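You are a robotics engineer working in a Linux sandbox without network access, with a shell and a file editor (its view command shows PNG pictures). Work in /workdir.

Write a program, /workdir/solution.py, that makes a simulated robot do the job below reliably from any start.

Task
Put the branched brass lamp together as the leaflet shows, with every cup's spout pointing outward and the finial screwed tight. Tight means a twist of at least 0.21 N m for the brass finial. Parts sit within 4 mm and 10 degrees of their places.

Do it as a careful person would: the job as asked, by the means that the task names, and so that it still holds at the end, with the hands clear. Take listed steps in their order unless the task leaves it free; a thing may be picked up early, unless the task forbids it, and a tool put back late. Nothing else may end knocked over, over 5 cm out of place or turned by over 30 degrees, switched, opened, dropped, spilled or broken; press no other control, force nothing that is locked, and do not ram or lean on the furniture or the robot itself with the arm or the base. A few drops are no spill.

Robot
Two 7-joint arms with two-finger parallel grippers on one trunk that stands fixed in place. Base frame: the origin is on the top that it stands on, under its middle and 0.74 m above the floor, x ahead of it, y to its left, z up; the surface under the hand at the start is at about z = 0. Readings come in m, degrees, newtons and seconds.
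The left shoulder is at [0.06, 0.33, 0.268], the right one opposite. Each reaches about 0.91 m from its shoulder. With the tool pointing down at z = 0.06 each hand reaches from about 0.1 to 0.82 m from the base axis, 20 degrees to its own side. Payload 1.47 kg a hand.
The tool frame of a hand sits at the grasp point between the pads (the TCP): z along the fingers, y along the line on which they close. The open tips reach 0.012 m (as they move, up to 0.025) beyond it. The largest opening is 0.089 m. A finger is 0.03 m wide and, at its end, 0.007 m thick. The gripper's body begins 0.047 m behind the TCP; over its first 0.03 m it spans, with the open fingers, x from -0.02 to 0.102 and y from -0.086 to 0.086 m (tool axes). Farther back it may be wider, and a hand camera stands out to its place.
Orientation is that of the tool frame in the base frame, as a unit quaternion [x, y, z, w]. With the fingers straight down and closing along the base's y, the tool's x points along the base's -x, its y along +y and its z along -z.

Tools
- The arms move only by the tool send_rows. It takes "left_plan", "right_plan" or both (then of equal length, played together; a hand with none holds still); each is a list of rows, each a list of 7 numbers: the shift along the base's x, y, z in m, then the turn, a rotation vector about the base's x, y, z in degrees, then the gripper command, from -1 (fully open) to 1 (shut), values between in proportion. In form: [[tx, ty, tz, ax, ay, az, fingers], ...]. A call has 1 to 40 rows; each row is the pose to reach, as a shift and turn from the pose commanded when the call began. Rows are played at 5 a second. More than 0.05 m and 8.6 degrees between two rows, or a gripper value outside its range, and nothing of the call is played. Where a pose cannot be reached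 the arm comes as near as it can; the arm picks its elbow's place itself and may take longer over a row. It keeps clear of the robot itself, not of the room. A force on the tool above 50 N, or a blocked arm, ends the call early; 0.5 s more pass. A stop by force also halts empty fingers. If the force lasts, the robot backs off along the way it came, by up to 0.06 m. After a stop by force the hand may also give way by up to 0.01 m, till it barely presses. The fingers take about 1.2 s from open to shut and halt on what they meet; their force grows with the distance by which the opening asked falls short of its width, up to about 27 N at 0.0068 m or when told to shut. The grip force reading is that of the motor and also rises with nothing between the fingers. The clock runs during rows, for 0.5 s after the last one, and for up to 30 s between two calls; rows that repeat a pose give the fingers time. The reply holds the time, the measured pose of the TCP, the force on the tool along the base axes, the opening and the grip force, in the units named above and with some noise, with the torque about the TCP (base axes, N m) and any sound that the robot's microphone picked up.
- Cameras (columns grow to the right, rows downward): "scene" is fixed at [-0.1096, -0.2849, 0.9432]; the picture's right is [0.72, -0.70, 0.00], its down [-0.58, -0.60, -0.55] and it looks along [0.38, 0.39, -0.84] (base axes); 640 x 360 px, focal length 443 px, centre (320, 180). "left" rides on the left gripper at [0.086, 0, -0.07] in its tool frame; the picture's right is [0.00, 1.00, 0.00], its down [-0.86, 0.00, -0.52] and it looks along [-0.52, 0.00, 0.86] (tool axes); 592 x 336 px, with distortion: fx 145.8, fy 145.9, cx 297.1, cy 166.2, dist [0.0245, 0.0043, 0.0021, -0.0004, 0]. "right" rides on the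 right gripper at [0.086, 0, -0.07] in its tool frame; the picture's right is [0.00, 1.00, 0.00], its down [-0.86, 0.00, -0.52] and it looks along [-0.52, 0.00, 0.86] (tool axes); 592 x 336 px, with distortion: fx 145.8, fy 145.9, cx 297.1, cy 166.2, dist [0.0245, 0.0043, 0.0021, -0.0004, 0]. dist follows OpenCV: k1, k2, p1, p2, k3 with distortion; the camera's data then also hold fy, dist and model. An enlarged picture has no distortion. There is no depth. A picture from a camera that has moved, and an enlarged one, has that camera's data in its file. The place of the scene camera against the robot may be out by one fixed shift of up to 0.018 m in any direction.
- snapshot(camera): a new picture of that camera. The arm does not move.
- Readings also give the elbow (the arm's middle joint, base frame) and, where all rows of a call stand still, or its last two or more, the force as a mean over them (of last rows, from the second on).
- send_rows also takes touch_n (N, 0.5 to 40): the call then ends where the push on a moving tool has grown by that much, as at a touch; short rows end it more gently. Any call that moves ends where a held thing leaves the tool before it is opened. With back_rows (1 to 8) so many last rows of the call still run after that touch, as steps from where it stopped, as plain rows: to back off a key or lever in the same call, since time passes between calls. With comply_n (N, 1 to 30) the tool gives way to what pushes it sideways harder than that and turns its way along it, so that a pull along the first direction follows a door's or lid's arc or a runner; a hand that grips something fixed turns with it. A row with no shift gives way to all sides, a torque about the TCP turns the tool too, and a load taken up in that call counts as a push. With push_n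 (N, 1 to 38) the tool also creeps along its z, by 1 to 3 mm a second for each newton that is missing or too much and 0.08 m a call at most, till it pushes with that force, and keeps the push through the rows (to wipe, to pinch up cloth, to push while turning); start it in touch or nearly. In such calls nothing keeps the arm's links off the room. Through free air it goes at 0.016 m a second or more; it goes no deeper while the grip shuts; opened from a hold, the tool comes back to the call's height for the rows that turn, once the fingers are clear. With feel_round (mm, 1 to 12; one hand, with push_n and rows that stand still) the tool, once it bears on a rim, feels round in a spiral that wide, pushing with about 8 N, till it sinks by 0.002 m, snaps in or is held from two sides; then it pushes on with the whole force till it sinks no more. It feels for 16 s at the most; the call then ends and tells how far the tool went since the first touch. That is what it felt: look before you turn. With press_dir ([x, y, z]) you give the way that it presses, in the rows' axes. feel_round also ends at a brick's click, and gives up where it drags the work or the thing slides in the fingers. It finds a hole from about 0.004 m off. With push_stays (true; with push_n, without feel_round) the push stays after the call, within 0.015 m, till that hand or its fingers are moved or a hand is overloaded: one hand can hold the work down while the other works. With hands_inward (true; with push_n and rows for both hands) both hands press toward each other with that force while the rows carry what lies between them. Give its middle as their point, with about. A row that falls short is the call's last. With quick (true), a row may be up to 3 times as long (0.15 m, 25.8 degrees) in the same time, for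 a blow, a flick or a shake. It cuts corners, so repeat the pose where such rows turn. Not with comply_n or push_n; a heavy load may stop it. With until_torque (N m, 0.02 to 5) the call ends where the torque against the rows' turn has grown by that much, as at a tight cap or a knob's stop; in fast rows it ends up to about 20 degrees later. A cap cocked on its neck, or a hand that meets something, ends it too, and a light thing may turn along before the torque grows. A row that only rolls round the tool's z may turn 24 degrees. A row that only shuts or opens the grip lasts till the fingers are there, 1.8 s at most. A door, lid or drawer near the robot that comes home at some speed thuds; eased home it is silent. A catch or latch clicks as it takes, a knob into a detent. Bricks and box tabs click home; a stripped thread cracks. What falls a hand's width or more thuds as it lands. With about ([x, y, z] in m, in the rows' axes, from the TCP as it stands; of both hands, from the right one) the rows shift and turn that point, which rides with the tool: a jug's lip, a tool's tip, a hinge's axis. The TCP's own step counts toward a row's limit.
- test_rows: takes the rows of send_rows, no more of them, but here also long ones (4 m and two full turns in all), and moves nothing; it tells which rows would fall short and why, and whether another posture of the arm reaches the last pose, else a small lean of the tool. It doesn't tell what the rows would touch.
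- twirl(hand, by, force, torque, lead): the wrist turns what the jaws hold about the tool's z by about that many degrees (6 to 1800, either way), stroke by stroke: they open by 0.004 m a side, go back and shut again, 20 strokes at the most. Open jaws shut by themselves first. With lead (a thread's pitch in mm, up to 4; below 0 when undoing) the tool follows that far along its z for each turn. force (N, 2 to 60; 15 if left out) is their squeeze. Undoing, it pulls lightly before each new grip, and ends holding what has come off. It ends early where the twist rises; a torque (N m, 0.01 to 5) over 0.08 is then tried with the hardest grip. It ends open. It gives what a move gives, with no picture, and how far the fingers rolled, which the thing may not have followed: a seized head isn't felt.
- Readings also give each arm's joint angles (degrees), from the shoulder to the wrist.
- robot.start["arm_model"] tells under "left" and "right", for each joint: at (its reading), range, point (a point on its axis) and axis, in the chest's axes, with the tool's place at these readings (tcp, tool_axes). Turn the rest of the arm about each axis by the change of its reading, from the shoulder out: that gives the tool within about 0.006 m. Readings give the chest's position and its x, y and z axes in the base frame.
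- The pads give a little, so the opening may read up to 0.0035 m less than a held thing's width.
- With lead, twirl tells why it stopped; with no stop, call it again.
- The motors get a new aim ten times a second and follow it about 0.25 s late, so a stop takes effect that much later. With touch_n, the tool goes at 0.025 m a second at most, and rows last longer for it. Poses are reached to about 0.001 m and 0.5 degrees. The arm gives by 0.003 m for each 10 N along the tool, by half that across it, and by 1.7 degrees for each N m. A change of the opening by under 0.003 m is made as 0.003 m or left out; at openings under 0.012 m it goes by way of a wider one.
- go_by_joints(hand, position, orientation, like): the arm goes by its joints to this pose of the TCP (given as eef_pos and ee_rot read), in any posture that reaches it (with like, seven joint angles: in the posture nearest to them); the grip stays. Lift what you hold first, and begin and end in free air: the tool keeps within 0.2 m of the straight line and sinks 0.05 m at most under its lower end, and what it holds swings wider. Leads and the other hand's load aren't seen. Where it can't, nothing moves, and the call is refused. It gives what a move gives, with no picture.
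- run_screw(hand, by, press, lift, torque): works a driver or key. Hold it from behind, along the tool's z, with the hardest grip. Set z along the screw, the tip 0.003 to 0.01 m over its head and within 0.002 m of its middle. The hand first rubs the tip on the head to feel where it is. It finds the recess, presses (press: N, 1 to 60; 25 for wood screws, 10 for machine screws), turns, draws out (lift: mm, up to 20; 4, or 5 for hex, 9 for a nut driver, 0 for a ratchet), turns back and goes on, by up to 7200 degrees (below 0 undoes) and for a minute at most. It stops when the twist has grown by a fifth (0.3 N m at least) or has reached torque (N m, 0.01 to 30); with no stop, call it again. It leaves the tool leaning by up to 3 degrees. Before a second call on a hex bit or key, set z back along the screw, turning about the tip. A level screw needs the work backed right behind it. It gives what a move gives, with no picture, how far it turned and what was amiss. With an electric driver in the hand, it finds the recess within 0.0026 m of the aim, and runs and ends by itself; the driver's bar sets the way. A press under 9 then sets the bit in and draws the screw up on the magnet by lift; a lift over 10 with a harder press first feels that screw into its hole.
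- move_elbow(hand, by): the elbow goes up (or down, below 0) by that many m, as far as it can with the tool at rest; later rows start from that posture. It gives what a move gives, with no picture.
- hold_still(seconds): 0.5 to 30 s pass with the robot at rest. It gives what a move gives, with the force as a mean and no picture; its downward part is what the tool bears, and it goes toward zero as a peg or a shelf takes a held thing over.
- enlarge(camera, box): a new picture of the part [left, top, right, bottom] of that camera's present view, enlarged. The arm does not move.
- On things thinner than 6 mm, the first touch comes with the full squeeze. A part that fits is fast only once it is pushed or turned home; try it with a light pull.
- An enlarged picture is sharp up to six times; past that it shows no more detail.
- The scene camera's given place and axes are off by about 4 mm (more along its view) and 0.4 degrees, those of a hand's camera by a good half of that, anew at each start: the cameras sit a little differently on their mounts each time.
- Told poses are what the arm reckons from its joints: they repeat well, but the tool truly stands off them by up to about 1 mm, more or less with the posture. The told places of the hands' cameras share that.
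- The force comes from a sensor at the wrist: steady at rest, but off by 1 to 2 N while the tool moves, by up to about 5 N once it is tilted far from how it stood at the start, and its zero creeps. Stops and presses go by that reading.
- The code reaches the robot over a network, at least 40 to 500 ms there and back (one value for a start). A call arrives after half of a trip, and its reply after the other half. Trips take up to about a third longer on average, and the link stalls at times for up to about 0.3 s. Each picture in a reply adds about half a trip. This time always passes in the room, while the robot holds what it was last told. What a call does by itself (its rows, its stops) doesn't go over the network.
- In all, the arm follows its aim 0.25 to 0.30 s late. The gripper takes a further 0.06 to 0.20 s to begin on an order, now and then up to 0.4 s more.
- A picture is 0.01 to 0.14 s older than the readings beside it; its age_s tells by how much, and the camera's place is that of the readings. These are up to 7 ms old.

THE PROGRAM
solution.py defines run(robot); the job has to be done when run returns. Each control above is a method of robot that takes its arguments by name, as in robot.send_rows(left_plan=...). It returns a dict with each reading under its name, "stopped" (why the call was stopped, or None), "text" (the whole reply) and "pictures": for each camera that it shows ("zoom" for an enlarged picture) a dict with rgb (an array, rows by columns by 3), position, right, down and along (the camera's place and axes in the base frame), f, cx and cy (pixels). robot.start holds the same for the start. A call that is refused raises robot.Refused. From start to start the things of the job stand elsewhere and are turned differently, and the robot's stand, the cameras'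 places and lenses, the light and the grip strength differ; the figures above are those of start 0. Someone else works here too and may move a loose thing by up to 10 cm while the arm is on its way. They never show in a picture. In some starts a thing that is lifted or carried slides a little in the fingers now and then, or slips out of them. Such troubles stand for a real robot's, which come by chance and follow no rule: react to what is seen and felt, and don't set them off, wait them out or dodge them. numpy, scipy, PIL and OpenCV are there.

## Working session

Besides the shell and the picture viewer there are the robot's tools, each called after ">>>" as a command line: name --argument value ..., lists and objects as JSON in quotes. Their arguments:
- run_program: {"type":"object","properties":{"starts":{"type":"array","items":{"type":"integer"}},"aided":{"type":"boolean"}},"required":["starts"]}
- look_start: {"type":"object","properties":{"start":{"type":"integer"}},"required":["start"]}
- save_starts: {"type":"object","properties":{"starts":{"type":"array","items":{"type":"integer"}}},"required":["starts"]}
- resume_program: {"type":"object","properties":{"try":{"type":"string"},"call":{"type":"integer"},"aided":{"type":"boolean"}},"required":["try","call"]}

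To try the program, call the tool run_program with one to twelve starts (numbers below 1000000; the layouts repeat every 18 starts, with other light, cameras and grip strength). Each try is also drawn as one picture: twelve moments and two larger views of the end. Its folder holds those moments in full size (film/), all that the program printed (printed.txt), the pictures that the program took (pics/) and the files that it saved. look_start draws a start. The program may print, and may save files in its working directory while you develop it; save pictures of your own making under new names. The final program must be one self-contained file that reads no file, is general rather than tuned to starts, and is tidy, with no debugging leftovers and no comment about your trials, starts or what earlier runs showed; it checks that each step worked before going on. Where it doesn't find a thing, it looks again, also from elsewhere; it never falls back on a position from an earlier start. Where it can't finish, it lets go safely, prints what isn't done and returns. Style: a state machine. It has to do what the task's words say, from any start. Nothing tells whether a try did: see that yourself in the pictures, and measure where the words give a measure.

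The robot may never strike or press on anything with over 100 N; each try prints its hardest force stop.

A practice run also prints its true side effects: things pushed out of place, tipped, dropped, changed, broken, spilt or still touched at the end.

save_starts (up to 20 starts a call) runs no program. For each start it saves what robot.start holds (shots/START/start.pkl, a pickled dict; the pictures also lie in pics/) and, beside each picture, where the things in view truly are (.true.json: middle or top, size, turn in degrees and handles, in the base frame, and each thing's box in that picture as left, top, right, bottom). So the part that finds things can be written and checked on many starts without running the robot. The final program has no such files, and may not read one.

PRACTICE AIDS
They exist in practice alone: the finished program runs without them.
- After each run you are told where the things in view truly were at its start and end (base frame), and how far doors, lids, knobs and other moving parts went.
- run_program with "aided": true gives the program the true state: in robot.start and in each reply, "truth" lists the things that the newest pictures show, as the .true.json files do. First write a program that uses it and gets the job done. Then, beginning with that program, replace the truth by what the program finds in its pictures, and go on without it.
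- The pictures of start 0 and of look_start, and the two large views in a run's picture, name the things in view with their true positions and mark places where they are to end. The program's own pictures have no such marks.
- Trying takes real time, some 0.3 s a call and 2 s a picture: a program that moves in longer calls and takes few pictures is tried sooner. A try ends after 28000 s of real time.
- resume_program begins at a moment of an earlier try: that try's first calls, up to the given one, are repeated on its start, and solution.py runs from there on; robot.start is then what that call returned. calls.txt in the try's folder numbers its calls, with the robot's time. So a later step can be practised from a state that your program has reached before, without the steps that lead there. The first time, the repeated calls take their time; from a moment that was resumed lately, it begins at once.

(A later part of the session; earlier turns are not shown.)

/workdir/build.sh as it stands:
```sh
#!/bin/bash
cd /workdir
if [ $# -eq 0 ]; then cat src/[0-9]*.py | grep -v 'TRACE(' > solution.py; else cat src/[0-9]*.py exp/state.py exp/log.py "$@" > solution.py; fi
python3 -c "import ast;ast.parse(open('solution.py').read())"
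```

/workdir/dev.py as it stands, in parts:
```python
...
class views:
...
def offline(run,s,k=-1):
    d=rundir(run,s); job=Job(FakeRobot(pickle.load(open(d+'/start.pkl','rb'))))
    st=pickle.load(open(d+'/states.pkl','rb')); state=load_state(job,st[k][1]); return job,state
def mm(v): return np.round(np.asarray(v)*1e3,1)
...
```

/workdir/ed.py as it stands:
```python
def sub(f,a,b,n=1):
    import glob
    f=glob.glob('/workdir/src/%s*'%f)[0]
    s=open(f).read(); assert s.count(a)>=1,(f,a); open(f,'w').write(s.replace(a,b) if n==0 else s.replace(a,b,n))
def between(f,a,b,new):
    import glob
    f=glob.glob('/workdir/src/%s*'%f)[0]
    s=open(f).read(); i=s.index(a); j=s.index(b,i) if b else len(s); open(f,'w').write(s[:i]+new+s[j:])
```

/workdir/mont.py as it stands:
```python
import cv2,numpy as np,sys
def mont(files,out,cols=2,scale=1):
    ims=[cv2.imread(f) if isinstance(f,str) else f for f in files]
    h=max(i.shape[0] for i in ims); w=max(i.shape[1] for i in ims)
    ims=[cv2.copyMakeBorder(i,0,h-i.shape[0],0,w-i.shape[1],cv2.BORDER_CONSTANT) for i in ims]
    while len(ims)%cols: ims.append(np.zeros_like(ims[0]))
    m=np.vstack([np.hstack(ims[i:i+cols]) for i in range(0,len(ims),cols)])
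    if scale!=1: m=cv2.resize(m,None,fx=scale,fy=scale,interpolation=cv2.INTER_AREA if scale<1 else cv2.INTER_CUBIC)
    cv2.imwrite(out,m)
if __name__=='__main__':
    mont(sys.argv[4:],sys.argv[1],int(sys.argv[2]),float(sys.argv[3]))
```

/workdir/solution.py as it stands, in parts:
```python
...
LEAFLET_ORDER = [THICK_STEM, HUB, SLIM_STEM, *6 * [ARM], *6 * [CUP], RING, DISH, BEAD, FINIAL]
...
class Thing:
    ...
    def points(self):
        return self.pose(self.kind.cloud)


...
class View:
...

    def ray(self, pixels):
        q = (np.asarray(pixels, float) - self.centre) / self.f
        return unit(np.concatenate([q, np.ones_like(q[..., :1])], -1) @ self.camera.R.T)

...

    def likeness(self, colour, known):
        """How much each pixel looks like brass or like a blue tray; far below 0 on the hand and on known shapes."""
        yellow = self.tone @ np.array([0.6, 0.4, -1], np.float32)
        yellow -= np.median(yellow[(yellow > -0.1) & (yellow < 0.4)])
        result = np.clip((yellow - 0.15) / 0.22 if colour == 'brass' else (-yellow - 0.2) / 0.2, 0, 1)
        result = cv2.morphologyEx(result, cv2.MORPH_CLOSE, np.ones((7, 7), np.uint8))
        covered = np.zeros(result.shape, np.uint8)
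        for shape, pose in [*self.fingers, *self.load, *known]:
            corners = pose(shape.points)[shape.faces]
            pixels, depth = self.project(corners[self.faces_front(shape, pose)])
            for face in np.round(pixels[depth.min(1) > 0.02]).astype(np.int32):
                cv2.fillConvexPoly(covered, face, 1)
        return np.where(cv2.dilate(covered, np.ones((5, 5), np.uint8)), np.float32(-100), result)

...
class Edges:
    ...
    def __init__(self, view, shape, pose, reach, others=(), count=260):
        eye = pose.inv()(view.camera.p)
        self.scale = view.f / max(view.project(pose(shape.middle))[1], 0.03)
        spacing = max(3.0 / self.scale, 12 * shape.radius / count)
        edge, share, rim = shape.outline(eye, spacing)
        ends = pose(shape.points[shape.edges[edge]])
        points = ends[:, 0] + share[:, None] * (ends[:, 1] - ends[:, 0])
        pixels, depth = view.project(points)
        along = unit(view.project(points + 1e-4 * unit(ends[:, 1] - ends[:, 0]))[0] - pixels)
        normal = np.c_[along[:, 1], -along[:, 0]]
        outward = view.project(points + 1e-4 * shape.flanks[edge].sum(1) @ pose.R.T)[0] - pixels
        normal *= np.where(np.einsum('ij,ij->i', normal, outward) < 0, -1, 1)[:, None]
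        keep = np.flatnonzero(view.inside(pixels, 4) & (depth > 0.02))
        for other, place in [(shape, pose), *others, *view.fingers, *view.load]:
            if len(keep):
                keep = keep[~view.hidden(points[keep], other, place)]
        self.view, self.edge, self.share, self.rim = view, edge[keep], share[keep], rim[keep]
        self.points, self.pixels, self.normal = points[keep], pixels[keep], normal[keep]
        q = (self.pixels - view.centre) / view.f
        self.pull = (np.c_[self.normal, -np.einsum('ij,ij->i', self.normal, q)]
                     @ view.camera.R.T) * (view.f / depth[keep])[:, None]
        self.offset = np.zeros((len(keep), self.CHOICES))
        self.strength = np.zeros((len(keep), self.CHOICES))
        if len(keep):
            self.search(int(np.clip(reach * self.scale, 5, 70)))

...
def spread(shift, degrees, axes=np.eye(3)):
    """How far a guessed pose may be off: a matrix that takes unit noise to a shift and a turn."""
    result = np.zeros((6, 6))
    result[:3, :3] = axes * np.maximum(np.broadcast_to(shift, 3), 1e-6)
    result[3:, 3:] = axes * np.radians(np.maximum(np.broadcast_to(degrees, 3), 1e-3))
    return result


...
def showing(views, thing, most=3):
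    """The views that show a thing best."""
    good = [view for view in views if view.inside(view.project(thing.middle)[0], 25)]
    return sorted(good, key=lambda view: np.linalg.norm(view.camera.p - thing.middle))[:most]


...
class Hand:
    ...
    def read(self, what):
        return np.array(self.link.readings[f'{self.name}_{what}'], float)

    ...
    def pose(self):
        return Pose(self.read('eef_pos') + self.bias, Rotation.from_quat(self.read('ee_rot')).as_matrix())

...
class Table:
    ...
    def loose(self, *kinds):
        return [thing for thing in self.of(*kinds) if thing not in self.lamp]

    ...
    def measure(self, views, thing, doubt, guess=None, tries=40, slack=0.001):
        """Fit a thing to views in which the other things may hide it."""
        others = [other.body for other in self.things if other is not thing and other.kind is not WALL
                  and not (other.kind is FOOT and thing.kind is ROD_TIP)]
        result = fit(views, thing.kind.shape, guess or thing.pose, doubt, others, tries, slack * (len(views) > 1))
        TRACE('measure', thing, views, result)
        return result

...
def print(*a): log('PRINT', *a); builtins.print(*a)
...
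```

View /workdir/m0.png

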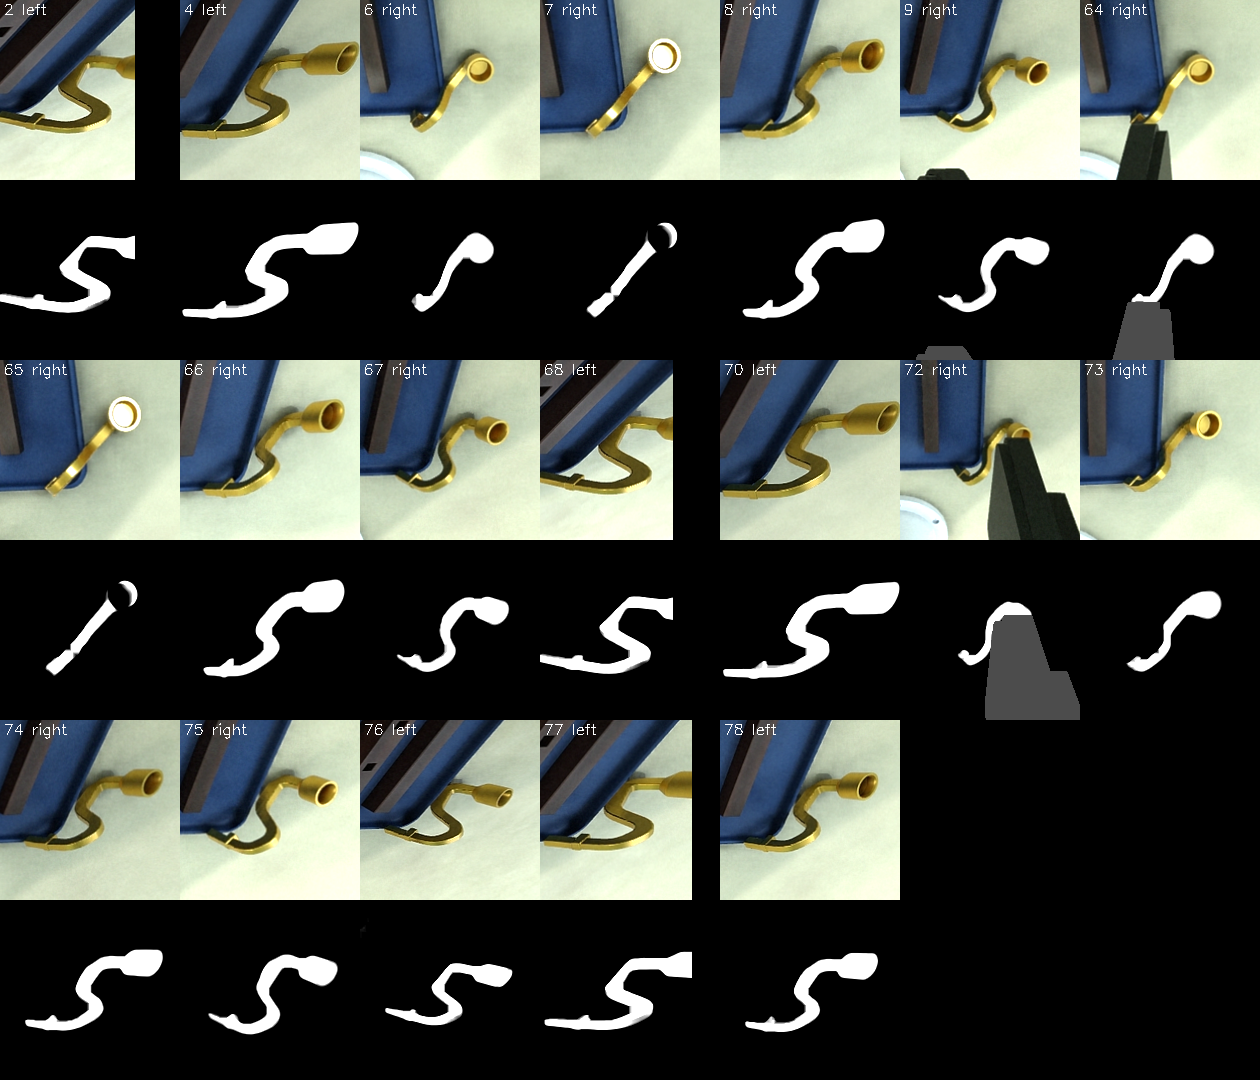

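```bash
cd /workdir; cp -r src src_027; ./build.sh; grep -n -i 'TRACE\|open(\|pickle\|truth\|start [0-9]\|trial\b\|debug\|import ' solution.py; awk 'length>120' solution.py; wc -l solution.py; python3 -m pyflakes solution.py 2>&1 | head; head -12 solution.py; cat src/00*.py 2>/dev/null; cat src/20*.py src/50*.py src/65*.py
```

```text
1:from functools import lru_cache
3:import cv2
4:import numpy as np
5:from scipy.linalg import block_diag
6:from scipy.spatial import cKDTree
7:from scipy.spatial.transform import Rotation
714:        merit, thing = max(trials, key=lambda trial: trial[0])
777:    return Thing(LEAFLET, max(trials, key=lambda trial: trial[0])[1])
1452:        best = best_fit(self.measure(showing(views, trial), trial, doubt) for trial in trials)
2017 solution.py
python3.13: No module named pyflakes
from functools import lru_cache

import cv2
import numpy as np
from scipy.linalg import block_diag
from scipy.spatial import cKDTree
from scipy.spatial.transform import Rotation

MM = 0.001
EX, EY, UP = np.eye(3)


# ---------------------------------------------------------------- shapes

def loft(rings):
    """Vertices and triangles of a capped tube through closed rings of points (mm)."""
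    rings = np.asarray(rings, float)
    count, n = rings.shape[:2]
    points = np.vstack([rings.reshape(-1, 3), rings[0].mean(0), rings[-1].mean(0)]) * MM
    a = np.arange(n)
    b = (a + 1) % n
    faces = [np.c_[b, a, np.full(n, count * n)],
             np.c_[a + (count - 1) * n, b + (count - 1) * n, np.full(n, count * n + 1)]]
    for k in np.arange(count - 1) * n:
        faces += [np.c_[k + a, k + b, k + n + b], np.c_[k + a, k + n + b, k + n + a]]
    faces = np.vstack(faces)
    if np.linalg.det(points[faces]).sum() < 0:
        faces = faces[:, ::-1]
    return points, faces


def lathe(profile, n=40, at=(0, 0), bulge=None):
    """A body turned about z from (radius, height) pairs; bulge(angle, r, z) adds to the radius."""
    a = np.arange(n) * 2 * np.pi / n
    rings = []
    for r, z in profile:
        radius = r + (bulge(a, r, z) if bulge else 0)
        rings.append(np.c_[at[0] + radius * np.cos(a), at[1] + radius * np.sin(a), np.full(n, z)])
    return loft(rings)


def box(x, y, z):
    return loft([[(x[0], y[0], h), (x[1], y[0], h), (x[1], y[1], h), (x[0], y[1], h)] for h in z])


def sweep(path, half=4.0, wide=3.87, bevel=0.6):
    """A square bar along a path in the xz plane."""
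    path = np.array(path, float)
    d = unit(np.diff(path, axis=0))
    tangents = unit(np.vstack([d[:1], d[:-1] + d[1:], d[-1:]]))
    section = [(half, wide - bevel), (half - bevel, wide), (bevel - half, wide), (-half, wide - bevel)]
    section += [(a, -b) for a, b in section[::-1]]
    return loft([[(x - a * tz, b, z + a * tx) for a, b in section] for (x, z), (tx, tz) in zip(path, tangents)])


class Shape:
    """A triangle mesh that can tell which of its edges show in a picture."""

    def __init__(self, pieces, openings=(), crease=55):
        starts = np.cumsum([0] + [len(p) for p, _ in pieces])
        self.points = np.vstack([p for p, _ in pieces])
        self.faces = np.vstack([f + s for (_, f), s in zip(pieces, starts)])
        corners = self.points[self.faces]
        self.normals = unit(np.cross(corners[:, 1] - corners[:, 0], corners[:, 2] - corners[:, 0]))
        sides = np.sort(self.faces[:, [0, 1, 1, 2, 2, 0]].reshape(-1, 2), axis=1)
        order = np.lexsort(sides.T)
        self.edges = sides[order[::2]]
        first, second = order[::2] // 3, order[1::2] // 3
        self.flanks = np.stack([self.normals[first], self.normals[second]], 1)
        self.convex = np.einsum('ij,ij->i', self.normals[first],
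                                corners[second].mean(1) - corners[first].mean(1)) < 0
        bend = np.einsum('ij,ij->i', self.flanks[:, 0], self.flanks[:, 1])
        self.sharp = self.convex & (bend < np.cos(np.radians(crease)))
        for outline in openings:
            n = len(outline)
            ring = len(self.points) + np.arange(n)
            self.points = np.vstack([self.points, np.asarray(outline) * MM])
            self.edges = np.vstack([self.edges, np.c_[ring, np.roll(ring, -1)]])
            self.flanks = np.concatenate([self.flanks, np.tile(UP, (n, 2, 1))])
            self.convex = np.r_[self.convex, np.ones(n, bool)]
            self.sharp = np.r_[self.sharp, np.ones(n, bool)]
        self.middle = (self.points.min(0) + self.points.max(0)) / 2
        self.radius = np.linalg.norm(self.points - self.middle, axis=1).max()

    def outline(self, eye, spacing):
        """Evenly spaced samples (edge number, share along it) of the edges that show from eye."""
        a, b = self.points[self.edges[:, 0]], self.points[self.edges[:, 1]]
        sight = unit(eye - (a + b) / 2)
        facing = np.einsum('ijk,ik->ij', self.flanks, sight)
        rim = self.convex & (facing[:, 0] * facing[:, 1] < 0)
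        shown = np.flatnonzero(rim | (self.sharp & (facing.min(1) > 0.1)))
        length = np.linalg.norm(np.cross(b - a, sight)[shown], axis=1)
        ends = np.cumsum(length)
        at = np.arange(spacing / 2, ends[-1], spacing)
        k = np.searchsorted(ends, at)
        return shown[k], 1 - (ends[k] - at) / length[k], rim[shown[k]]

    def cloud(self, spacing):
        """Points spread over the surface, about spacing apart."""
        corners = self.points[self.faces]
        area = np.linalg.norm(np.cross(corners[:, 1] - corners[:, 0], corners[:, 2] - corners[:, 0]), axis=1) / 2
        rng = np.random.default_rng(0)
        count = int(8 * area.sum() / spacing ** 2)
        picked = corners[rng.choice(len(area), count, p=area / area.sum())]
        points = np.einsum('ij,ijk->ik', rng.dirichlet(np.ones(3), count), picked)
        return points[np.unique(np.round(points / spacing), axis=0, return_index=True)[1]]


# ---------------------------------------------------------------- kinematics

class Chain:
    """The joints of one robot arm. All methods work on many postures at once."""

    EASY = np.array([0, -20, 0, 120, 0, 80, 0.0])
    CARE = np.array([0.6, 0.3, 1, 0.1, 0.5, 0.1, 0])

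    def __init__(self, model, chest):
        self.zero = np.array(model['at'], float)
        self.low, self.high = np.array(model['range'], float).T + [[4], [-4]]
        self.point = chest(model['point'])
        self.axis = unit(np.array(model['axis']) @ chest.R.T)
        self.tool = chest * Pose(model['tcp'], square(np.transpose(model['tool_axes'])))
        self.skew = np.cross(np.eye(3), self.axis[:, None])

    def forward(self, joints):
        """Tool positions and rotations, and each joint's point and axis."""
        a = np.radians(np.atleast_2d(joints) - self.zero)[..., None, None]
        steps = np.eye(3) + np.sin(a) * self.skew + (1 - np.cos(a)) * (self.skew @ self.skew)
        R, shift = np.tile(np.eye(3), (len(a), 1, 1)), 0
        points, axes = [], []
        for i in range(7):
            points.append(R @ self.point[i] + shift)
            axes.append(R @ self.axis[i])
            R = R @ steps[:, i]
            shift = points[i] - R @ self.point[i]
        return R @ self.tool.p + shift, R @ self.tool.R, np.stack(points, 1), np.stack(axes, 1)

    def solve(self, poses, start=None):
        """Joint angles for the poses, from start or else in an easy posture, and whether each pose is reached."""
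        goal = np.array([pose.p for pose in poses])
        axes_wanted = np.array([pose.R for pose in poses])
        away = goal - 0.2 * axes_wanted[:, :, 2] - self.point[0]
        liked = np.tile(self.EASY, (len(poses), 1))
        liked[:, 0] = np.degrees(np.arctan2(away[:, 1], away[:, 0])) * self.axis[0, 2]
        joints = liked.copy() if start is None else np.array(start, float)
        rounds = 24 if start is None else 10
        for k in range(rounds + 1):
            p, R, points, axes = self.forward(joints)
            miss = np.c_[goal - p, 0.3 * Rotation.from_matrix(axes_wanted @ R.swapaxes(1, 2)).as_rotvec()]
            if k == rounds:
                break
            J = np.concatenate([np.cross(axes, p[:, None] - points), 0.3 * axes], 2).swapaxes(1, 2)
            drift = 0.3 * self.CARE * np.radians(liked - joints) * (start is None and k < rounds - 5)
            rest = miss - np.einsum('ijk,ik->ij', J, drift)
            step = drift + np.einsum('ikj,ik->ij', J, np.linalg.solve(J @ J.swapaxes(1, 2) + 1e-4 * np.eye(6),
                                                                    rest[..., None])[..., 0])
            step[:, :6] /= np.maximum(1, np.abs(step[:, :6]).max(1, keepdims=True) / 0.4)
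            joints += np.degrees(step)
            joints[:, :6] = np.clip(joints[:, :6], self.low[:6], self.high[:6])
            if start is None:
                joints[:, 6] = wrap(joints[:, 6])
        return joints, (np.linalg.norm(miss, axis=1) < 0.001) & (np.abs(joints[:, 6]) < self.high[6] - 4)


# ---------------------------------------------------------------- planning

FAR = 0.03
LINK_RADIUS = 0.068
RUN_UP, PUSH = 0.02, 0.035


def box_gaps(points, boxes):
    """How far the nearest of the points is from each box, up to FAR; below 0 inside."""
    points = points[np.all((points > boxes[..., 0].min(0) - FAR) & (points < boxes[..., 1].max(0) + FAR), axis=1)]
    beyond = [np.abs(points[:, k] - boxes[:, k].mean(1)[:, None]) - np.diff(boxes[:, k]) / 2 for k in range(3)]
    return np.maximum(np.maximum(beyond[0], beyond[1]), beyond[2]).min(1, initial=FAR)


def way_up(pose):
    """Upward, as far as that lies in the plane of the finger pads."""
    return unit(UP - pose.R[:, 1] * pose.R[2, 1])


class Space:
    """What stands in the way of a hand and its arm."""

    def __init__(self, hand, things, floor, other):
        points = np.vstack([thing.points for thing in things])
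        self.points = points[points[:, 2] > TRAY_FLOOR + 0.002]
        self.tree = cKDTree(self.points)
        self.hand, self.floor = hand, floor
        self.other = cKDTree(other)

    def hand_gaps(self, pose, width, shifts=np.zeros((1, 3))):
        """The room round the fingers and round the rest of the hand, for each shift of a pose."""
        boxes = hand_boxes(width)
        lowest = pose.p[2] + (boxes * pose.R[2, :, None]).min(2).sum(1) - self.floor(pose.p)
        local = (self.points[np.abs(self.points[:, 1] - pose.p[1]) < 0.21] - pose.p) @ pose.R
        for shift in shifts:
            gaps = np.minimum(box_gaps(local - shift @ pose.R, boxes), lowest + shift[2])
            yield gaps[:4].min(), gaps[4:].min()

    def arm_gap(self, joints):
        balls = self.hand.balls(joints).reshape(-1, 3)
        things = self.tree.query(balls, distance_upper_bound=0.2)[0].min() - LINK_RADIUS
        return min(things, balls[:, 2].min() - LINK_RADIUS, self.other.query(balls)[0].min() - 2.4 * LINK_RADIUS)

    def crowding(self, pose, joints, width, least=0.0012):
        """A price for how tight it is at a pose and on the way up from it; endless where that is blocked."""
        lifts = np.array([0, 0.012, 0.025, 0.045, 0.07, 0.1, 0.14, 0.18])
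        shifts = np.outer(np.minimum(lifts, 0.06), way_up(pose)) + np.outer(np.maximum(lifts - 0.06, 0), UP)
        room = np.full(2, FAR)
        for gaps in self.hand_gaps(pose, width, shifts):
            room = np.minimum(room, gaps)
            if room[0] < least or room[1] < least + 0.002:
                return np.inf
        arm = self.arm_gap(joints)
        if arm < 4 * least:
            return np.inf
        return float((np.maximum(1 - np.r_[room, arm] / [0.005, 0.016, 0.04], 0) ** 2) @ [3, 3, 3])

    def ladder(self, pose, joints, heights):
        """For each height, the pose raised to it or as near to it as the arm can go, with its joint angles."""
        for z in heights:
            raised = Pose([*pose.p[:2], z], pose.R)
            if 0 < z - pose.p[2] < 0.04:
                found, reached = self.hand.chain.solve([raised], [joints])
                if reached[0] and found[0, 3] > 30 and self.arm_gap(found) > 0.005:
                    pose, joints = raised, found[0]
            yield pose, joints

    def passage(self, postures):
        """The least room round the arm, the hand and its load on the way through some postures."""
        path = np.vstack([np.linspace(a, b, int(np.abs(b - a).max() / 3) + 2) for a, b in zip(postures, postures[1:])])
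        room = self.arm_gap(path)
        for p, R in zip(*self.hand.chain.forward(path)[:2]):
            room = min(room, *next(self.hand_gaps(Pose(p, R), max(self.hand.width, 0.03))))
            if self.hand.held:
                load = (Pose(p, R) * self.hand.grasp)(self.hand.held.kind.cloud[::5])
                room = min(room, self.tree.query(load, distance_upper_bound=FAR)[0].min())
        return room


class Stance:
    """A pose of a hand, the joint angles for it and a price for how awkward it is."""

    def __init__(self, pose, joints, price, number):
        self.pose, self.joints, self.price, self.number = pose, joints, price, number
        self.hold, self.place = None, None


def stances(hand, poses, prices=0.0):
    """Stances for those of the poses that point downward and are in reach, the cheapest first."""
    if not poses:
        return []
    p, R = np.array([pose.p for pose in poses]), np.array([pose.R for pose in poses])
    lean = np.degrees(np.arccos(np.clip(-R[:, 2, 2], -1, 1)))
    usable = np.flatnonzero(lean < 58)
    if not len(usable):
        return []
    prices = prices + 0.5 * (lean / 40) ** 2
    for pose in hand.failed:
        prices = prices + 2 * (np.linalg.norm(p - pose.p, axis=1) < 0.03) * ((R * pose.R).sum((1, 2)) > 2.8)
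    joints, reached = hand.chain.solve([poses[k] for k in usable])
    prices = prices[usable] + (((joints - [0, 10, 0, 100, 0, 85, 0]) / [130, 95, 80, 65, 110, 72, 175]) ** 4).sum(1)
    return [Stance(poses[usable[k]], joints[k], prices[k], usable[k]) for k in np.argsort(prices)
            if reached[k] and joints[k, 5] > 8]


class Grip:
    """A pose of the tool in the frame of a part. Grips of one family differ only by their spin."""

    def __init__(self, hold, aside, share, lean, spin):
        R = hold.axes @ facing(spin, lean)
        self.pose = Pose(hold.point + R @ [-aside, 0, share * hold.depth - tip_reach(hold.width)], R)
        self.hold, self.family = hold, (hold, aside, share, lean)
        self.lean = angle(R[:, 2], -UP)
        self.price = hold.spins[spin] + 40 * abs(aside) + 1.8 * (1 - share)


@lru_cache(maxsize=None)
def grips(kind):
    """The ways to grip a part; a finial that is gripped from straight above has to lie on the tool's axis."""
    shifts = [(aside, share) for aside in (0, 0.008, -0.008) for share in (1, 0.6)] + [(0.011, 0.45), (-0.011, 0.45)]
    return [Grip(hold, aside, share, lean, spin) for hold in kind.holds for aside, share in shifts
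            for lean in range(-180, 180, 10) for spin in hold.spins if not (kind is FINIAL and aside and not lean)]


@lru_cache(maxsize=None)
def only_pads_touch(kind, grip):
    gaps = box_gaps(grip.pose.inv()(kind.cloud), hand_boxes(grip.hold.width))
    return gaps[:4].min() > -0.0008 and gaps[4:].min() > 0.004


def headroom(kind, place):
    """The shift that takes a part from its place to clear over the rod, or well off the floor."""
    lowest = place(kind.shape.points)[:, 2].min()
    return (ROD_TOP + 0.025 - lowest if lowest > 0.02 else 0.05) * UP


def plan_placing(space, kind, hold, grasp, places, lean, bound=np.inf, least=0.0012):
    """The best stance in which a part held so is at one of the places, or None."""
    best = None
    if angle(grasp.R[:, 2], -UP) <= lean:
        for stance in stances(space.hand, [place * grasp.inv() for place in places]):
            if stance.price >= bound:
                break
            stance.place = places[stance.number]
            stance.price += space.crowding(stance.pose, stance.joints, hold.width + JAW_ROOM, least)
            over = stance.pose.shifted(headroom(kind, stance.place) + 10 * least * UP)
            if stance.price < bound and space.hand.chain.solve([over], [stance.joints])[1][0]:
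                best, bound = stance, stance.price
    return best


def plan_picking(before, after, thing, places, lean, bound):
    """The best stance in which to take a thing so that it can be put at one of the places, or None."""
    kind, best, tried = thing.kind, None, {}
    any_spin = kind.seat and all(place.tilt < 1 for place in places)
    choices = [grip for grip in grips(kind) if grip.lean <= lean and places]
    for stance in stances(before.hand, [thing.pose * grip.pose for grip in choices],
                          np.array([grip.price for grip in choices])):
        grip = choices[stance.number]
        key = grip.family if any_spin else grip
        if stance.price >= bound:
            break
        if (key in tried and tried[key] is None) or not only_pads_touch(kind, grip):
            continue
        stance.price += before.crowding(stance.pose, stance.joints, grip.hold.width + JAW_ROOM)
        if stance.price < bound and key not in tried:
            tried[key] = plan_placing(after, kind, grip.hold, grip.pose.inv(), places, lean,
                                      bound - stance.price * (not any_spin))
        if tried.get(key) and stance.price + tried[key].price < bound:
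            stance.price += tried[key].price
            stance.hold, best, bound = grip.hold, stance, stance.price
    return best


def plan_pushing(before, after, thing, bound):
    """The best stance from which the shut fingers can push a thing toward more room, or None."""
    def cramped(place):
        return np.exp(-np.linalg.norm(level(after.points - place), axis=1) / 0.03).sum()

    points = thing.points
    low, top = points[:, 2].min(), points[:, 2].max()
    pushes = []
    for way in map(towards, range(0, 360, 30)):
        rough = np.mean([after.tree.query(points[::5] + t * PUSH * way)[0].min() < 0.002 for t in (0.3, 0.6, 1)])
        price = 3 * rough + 6 * cramped(thing.middle + PUSH * way) / cramped(thing.middle)
        for z in (0.6 * top + 0.4 * low, top - 0.005):
            beside = points[(points[:, 2] > z) & (np.abs((points - thing.middle) @ np.cross(UP, way)) < 0.015)]
            if len(beside):
                tip = Pose(level(thing.middle + (((beside - thing.middle) @ way).min() - RUN_UP) * way) + z * UP)
                pushes += [(tip * Pose(R=facing(azimuth, lean)) * Pose(-tip_reach(0) * UP), way, price)
                           for azimuth in range(0, 360, 30) for lean in (0, -25, 25, -45, 45)]
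    best = None
    for stance in stances(before.hand, [push[0] for push in pushes], np.array([push[2] for push in pushes])):
        if stance.price >= bound:
            break
        stance.price += before.crowding(stance.pose, stance.joints, 0, 0.003)
        end = stance.pose.shifted((RUN_UP + PUSH) * pushes[stance.number][1])
        gaps = (min(next(after.hand_gaps(pose, 0))) for pose in between(stance.pose, end, 6))
        if stance.price < bound and min(gaps) > 0.003:
            joints, reached = before.hand.chain.solve([end], [stance.joints])
            if reached[0] and after.arm_gap(joints) > 0.005:
                stance.place, best, bound = end, stance, stance.price
    return best


def open_to_slanted_grip(space, kind, places):
    """Some of the places at which a lying part can be gripped at a slant, from where it can be stood upright."""
    slanted = [grip for grip in grips(kind) if grip.hold.width == kind.holds[0].width and 35 < grip.lean < 55]
    pairs = [(place, grip) for place in places for grip in slanted
             if abs(place.R[2] @ grip.pose.R[:, 1]) < 0.05 and only_pads_touch(kind, grip)]
    good = []
    for stance in stances(space.hand, [place * grip.pose for place, grip in pairs]):
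        place, grip = pairs[stance.number]
        if len(good) < 16 and stance.price < 3 and place not in good:
            if space.crowding(stance.pose, stance.joints, grip.hold.width + JAW_ROOM, 0.003) < 3:
                good.append(place)
    return good
```

```bash
cd /workdir; cat > /tmp/e.py <<'EOF'
import re,glob
f=glob.glob('src/10*.py')[0]; s=open(f).read()
s='''"""Put the branched brass lamp together and screw its finial tight.

The hand cameras find the parts by matching shape models to the edges in their pictures. A planner chooses a hand and
a grip that leave room both where a part lies and at its place in the lamp. Job, at the end, is the state machine.
"""

'''+s
open(f,'w').write(s)
for f in glob.glob('src/*.py'):
    s=open(f).read(); t=re.sub(r'\btrials\b','candidates',s); t=re.sub(r'\btrial\b','candidate',t)
    if t!=s: open(f,'w').write(t)
EOF
python3 /tmp/e.py; ./build.sh; awk 'length>120 {print FILENAME": "$0}' src/*.py; grep -n 'candidate' solution.py
python3 - <<'EOF'
import ast,re,collections
s=open('solution.py').read(); t=ast.parse(s)
words=collections.Counter(re.findall(r'\w+',s))
for n in ast.walk(t):
    if isinstance(n,(ast.FunctionDef,ast.ClassDef)) and words[n.name]<2: print('unused',n.name)
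    if isinstance(n,ast.Name) and isinstance(n.ctx,ast.Store) and words[n.id]<2: print('unused',n.id)
    if isinstance(n,ast.Attribute) and isinstance(n.ctx,ast.Store) and words[n.attr]<2: print('unused',n.attr)
EOF
grep -n -A1 -B1 '^$' solution.py | awk -F'[-:]' '{print}' >/dev/null; python3 - <<'EOF'
import re
s=open('/workdir/solution.py').read()
print([s[:m.start()].count('\n') for m in re.finditer(r'\n{4,}',s)], [s[:m.start()].count('\n') for m in re.finditer(r'[^\n]\n\n?# ------------------------------------------------------------- ?--',s)])
EOF
```

```text
715:        candidates = []
717:            tried = sum(other.kind is thing.kind for _, other in candidates)
719:                candidates.append((confirm(views, hull, thing, known + found, fallen), thing))
720:        merit, thing = max(candidates, key=lambda candidate: candidate[0])
773:    candidates = []
782:        candidates.append((score.max(), Pose(places[score.argmax()], turn(UP, yaw))))
783:    return Thing(LEAFLET, max(candidates, key=lambda candidate: candidate[0])[1])
1456:        candidates = [Thing(kind, seat * Pose(R=turn(UP, spin))) for spin in ([0] if kind is ARM else spins(kind))]
1458:        best = best_fit(self.measure(showing(views, candidate), candidate, doubt) for candidate in candidates)
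unused __mul__
unused on_level
[] []
```

```bash
cd /workdir; grep -n 'on_level\|\.ray(\|def ray' src/*.py; cat > /tmp/e.py <<'EOF'
exec(open('ed.py').read())
import glob,re
f=glob.glob('src/40*.py')[0]; s=open(f).read()
a=s.index('    def ray(self'); b=s.index('    def likeness(')
open(f,'w').write(s[:a]+s[b:])
EOF
python3 /tmp/e.py; ./build.sh; grep -n 'ray(' solution.py | grep -v 'array(\|tray(' ; python3 - <<'EOF'
import ast,re,collections,builtins
s=open('/workdir/solution.py').read(); t=ast.parse(s)
words=collections.Counter(re.findall(r'\w+',s))
for n in ast.walk(t):
    if isinstance(n,(ast.FunctionDef,ast.ClassDef)) and words[n.name]<2: print('unused',n.name)
stores={n.attr for n in ast.walk(t) if isinstance(n,ast.Attribute) and isinstance(n.ctx,ast.Store)}
loads={n.attr for n in ast.walk(t) if isinstance(n,ast.Attribute) and isinstance(n.ctx,ast.Load)}
print('stored never read',stores-loads)
meths={n.name for c in ast.walk(t) if isinstance(c,ast.ClassDef) for n in c.body if isinstance(n,ast.FunctionDef)}
print('methods never used',meths-loads)
ns={n.id for n in ast.walk(t) if isinstance(n,ast.Name) and isinstance(n.ctx,ast.Load)}
defs={n.id for n in ast.walk(t) if isinstance(n,ast.Name) and isinstance(n.ctx,ast.Store)}|{n.name for n in ast.walk(t) if isinstance(n,(ast.FunctionDef,ast.ClassDef,ast.ExceptHandler))}|{n.arg for n in ast.walk(t) if isinstance(n,ast.arg)}|set(dir(builtins))
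print('undefined',ns-defs)
for f in ast.walk(t):
    if isinstance(f,ast.FunctionDef):
        l={n.id for n in ast.walk(f) if isinstance(n,ast.Name) and isinstance(n.ctx,ast.Load)}
        st={n.id for n in ast.walk(f) if isinstance(n,ast.Name) and isinstance(n.ctx,ast.Store)}|{a.arg for a in f.args.args}
        u=st-l-{'_','self'}
        if u: print('unused local',f.name,u)
EOF
```

```text
src/40_vision.py:44:    def ray(self, pixels):
src/40_vision.py:48:    def on_level(self, pixels, z):
src/40_vision.py:49:        ray = self.ray(pixels)
unused __mul__
stored never read {'rim', 'share', 'edge'}
methods never used {'__init__', '__call__', '__mul__'}
undefined {'block_diag', 'Rotation', 'np', 'cKDTree', 'cv2', 'lru_cache'}
unused local in_lamp {'hand'}
```

```bash
cd /workdir; cat > /tmp/e.py <<'EOF'
exec(open('ed.py').read())
sub('40', """        self.view, self.edge, self.share, self.rim = view, edge[keep], share[keep], rim[keep]
        self.points, self.pixels, self.normal = points[keep], pixels[keep], normal[keep]
""", """        self.view, self.points, self.pixels, self.normal = view, points[keep], pixels[keep], normal[keep]
""")
sub('40', "edge, share, rim = shape.outline", "edge, share = shape.outline")
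sub('20', "return shown[k], 1 - (ends[k] - at) / length[k], rim[shown[k]]", "return shown[k], 1 - (ends[k] - at) / length[k]")
EOF
python3 /tmp/e.py; grep -n 'outline(' src/*.py; ./build.sh; awk 'length>120' solution.py; cat > t30.py <<'EOF'
exec(open('dev.py').read())
V=views('027',78); job,_=offline('027',78,2); T=job.table
for t in T.loose(*LEAFLET_ORDER)[:5]:
    r=T.measure(showing(V[2:10],t),t,spread(.002,1)); print(t.kind.name,round(r.found,2),mm(r.pose.p))
EOF
python3 t30.py; python3 -c "import solution"; rm -rf __pycache__; grep -c TRACE solution.py; rm -rf src_027; cp -r src src_027; cp solution.py final_027.py; md5sum solution.py
```

```text
src/20_mesh.py:73:    def outline(self, eye, spacing):
src/40_vision.py:102:        edge, share = shape.outline(eye, spacing)
hub 0.97 [389.2 313.    2.9]
cup 0.94 [272.8 278.4   3. ]
cup 0.89 [206.1 283.3   3.1]
ring 0.91 [280.7 210.2   3.6]
cup 0.92 [205.9 210.7   3. ]
0
91588b0701cb26abce66e483773b7b0a  solution.py
```

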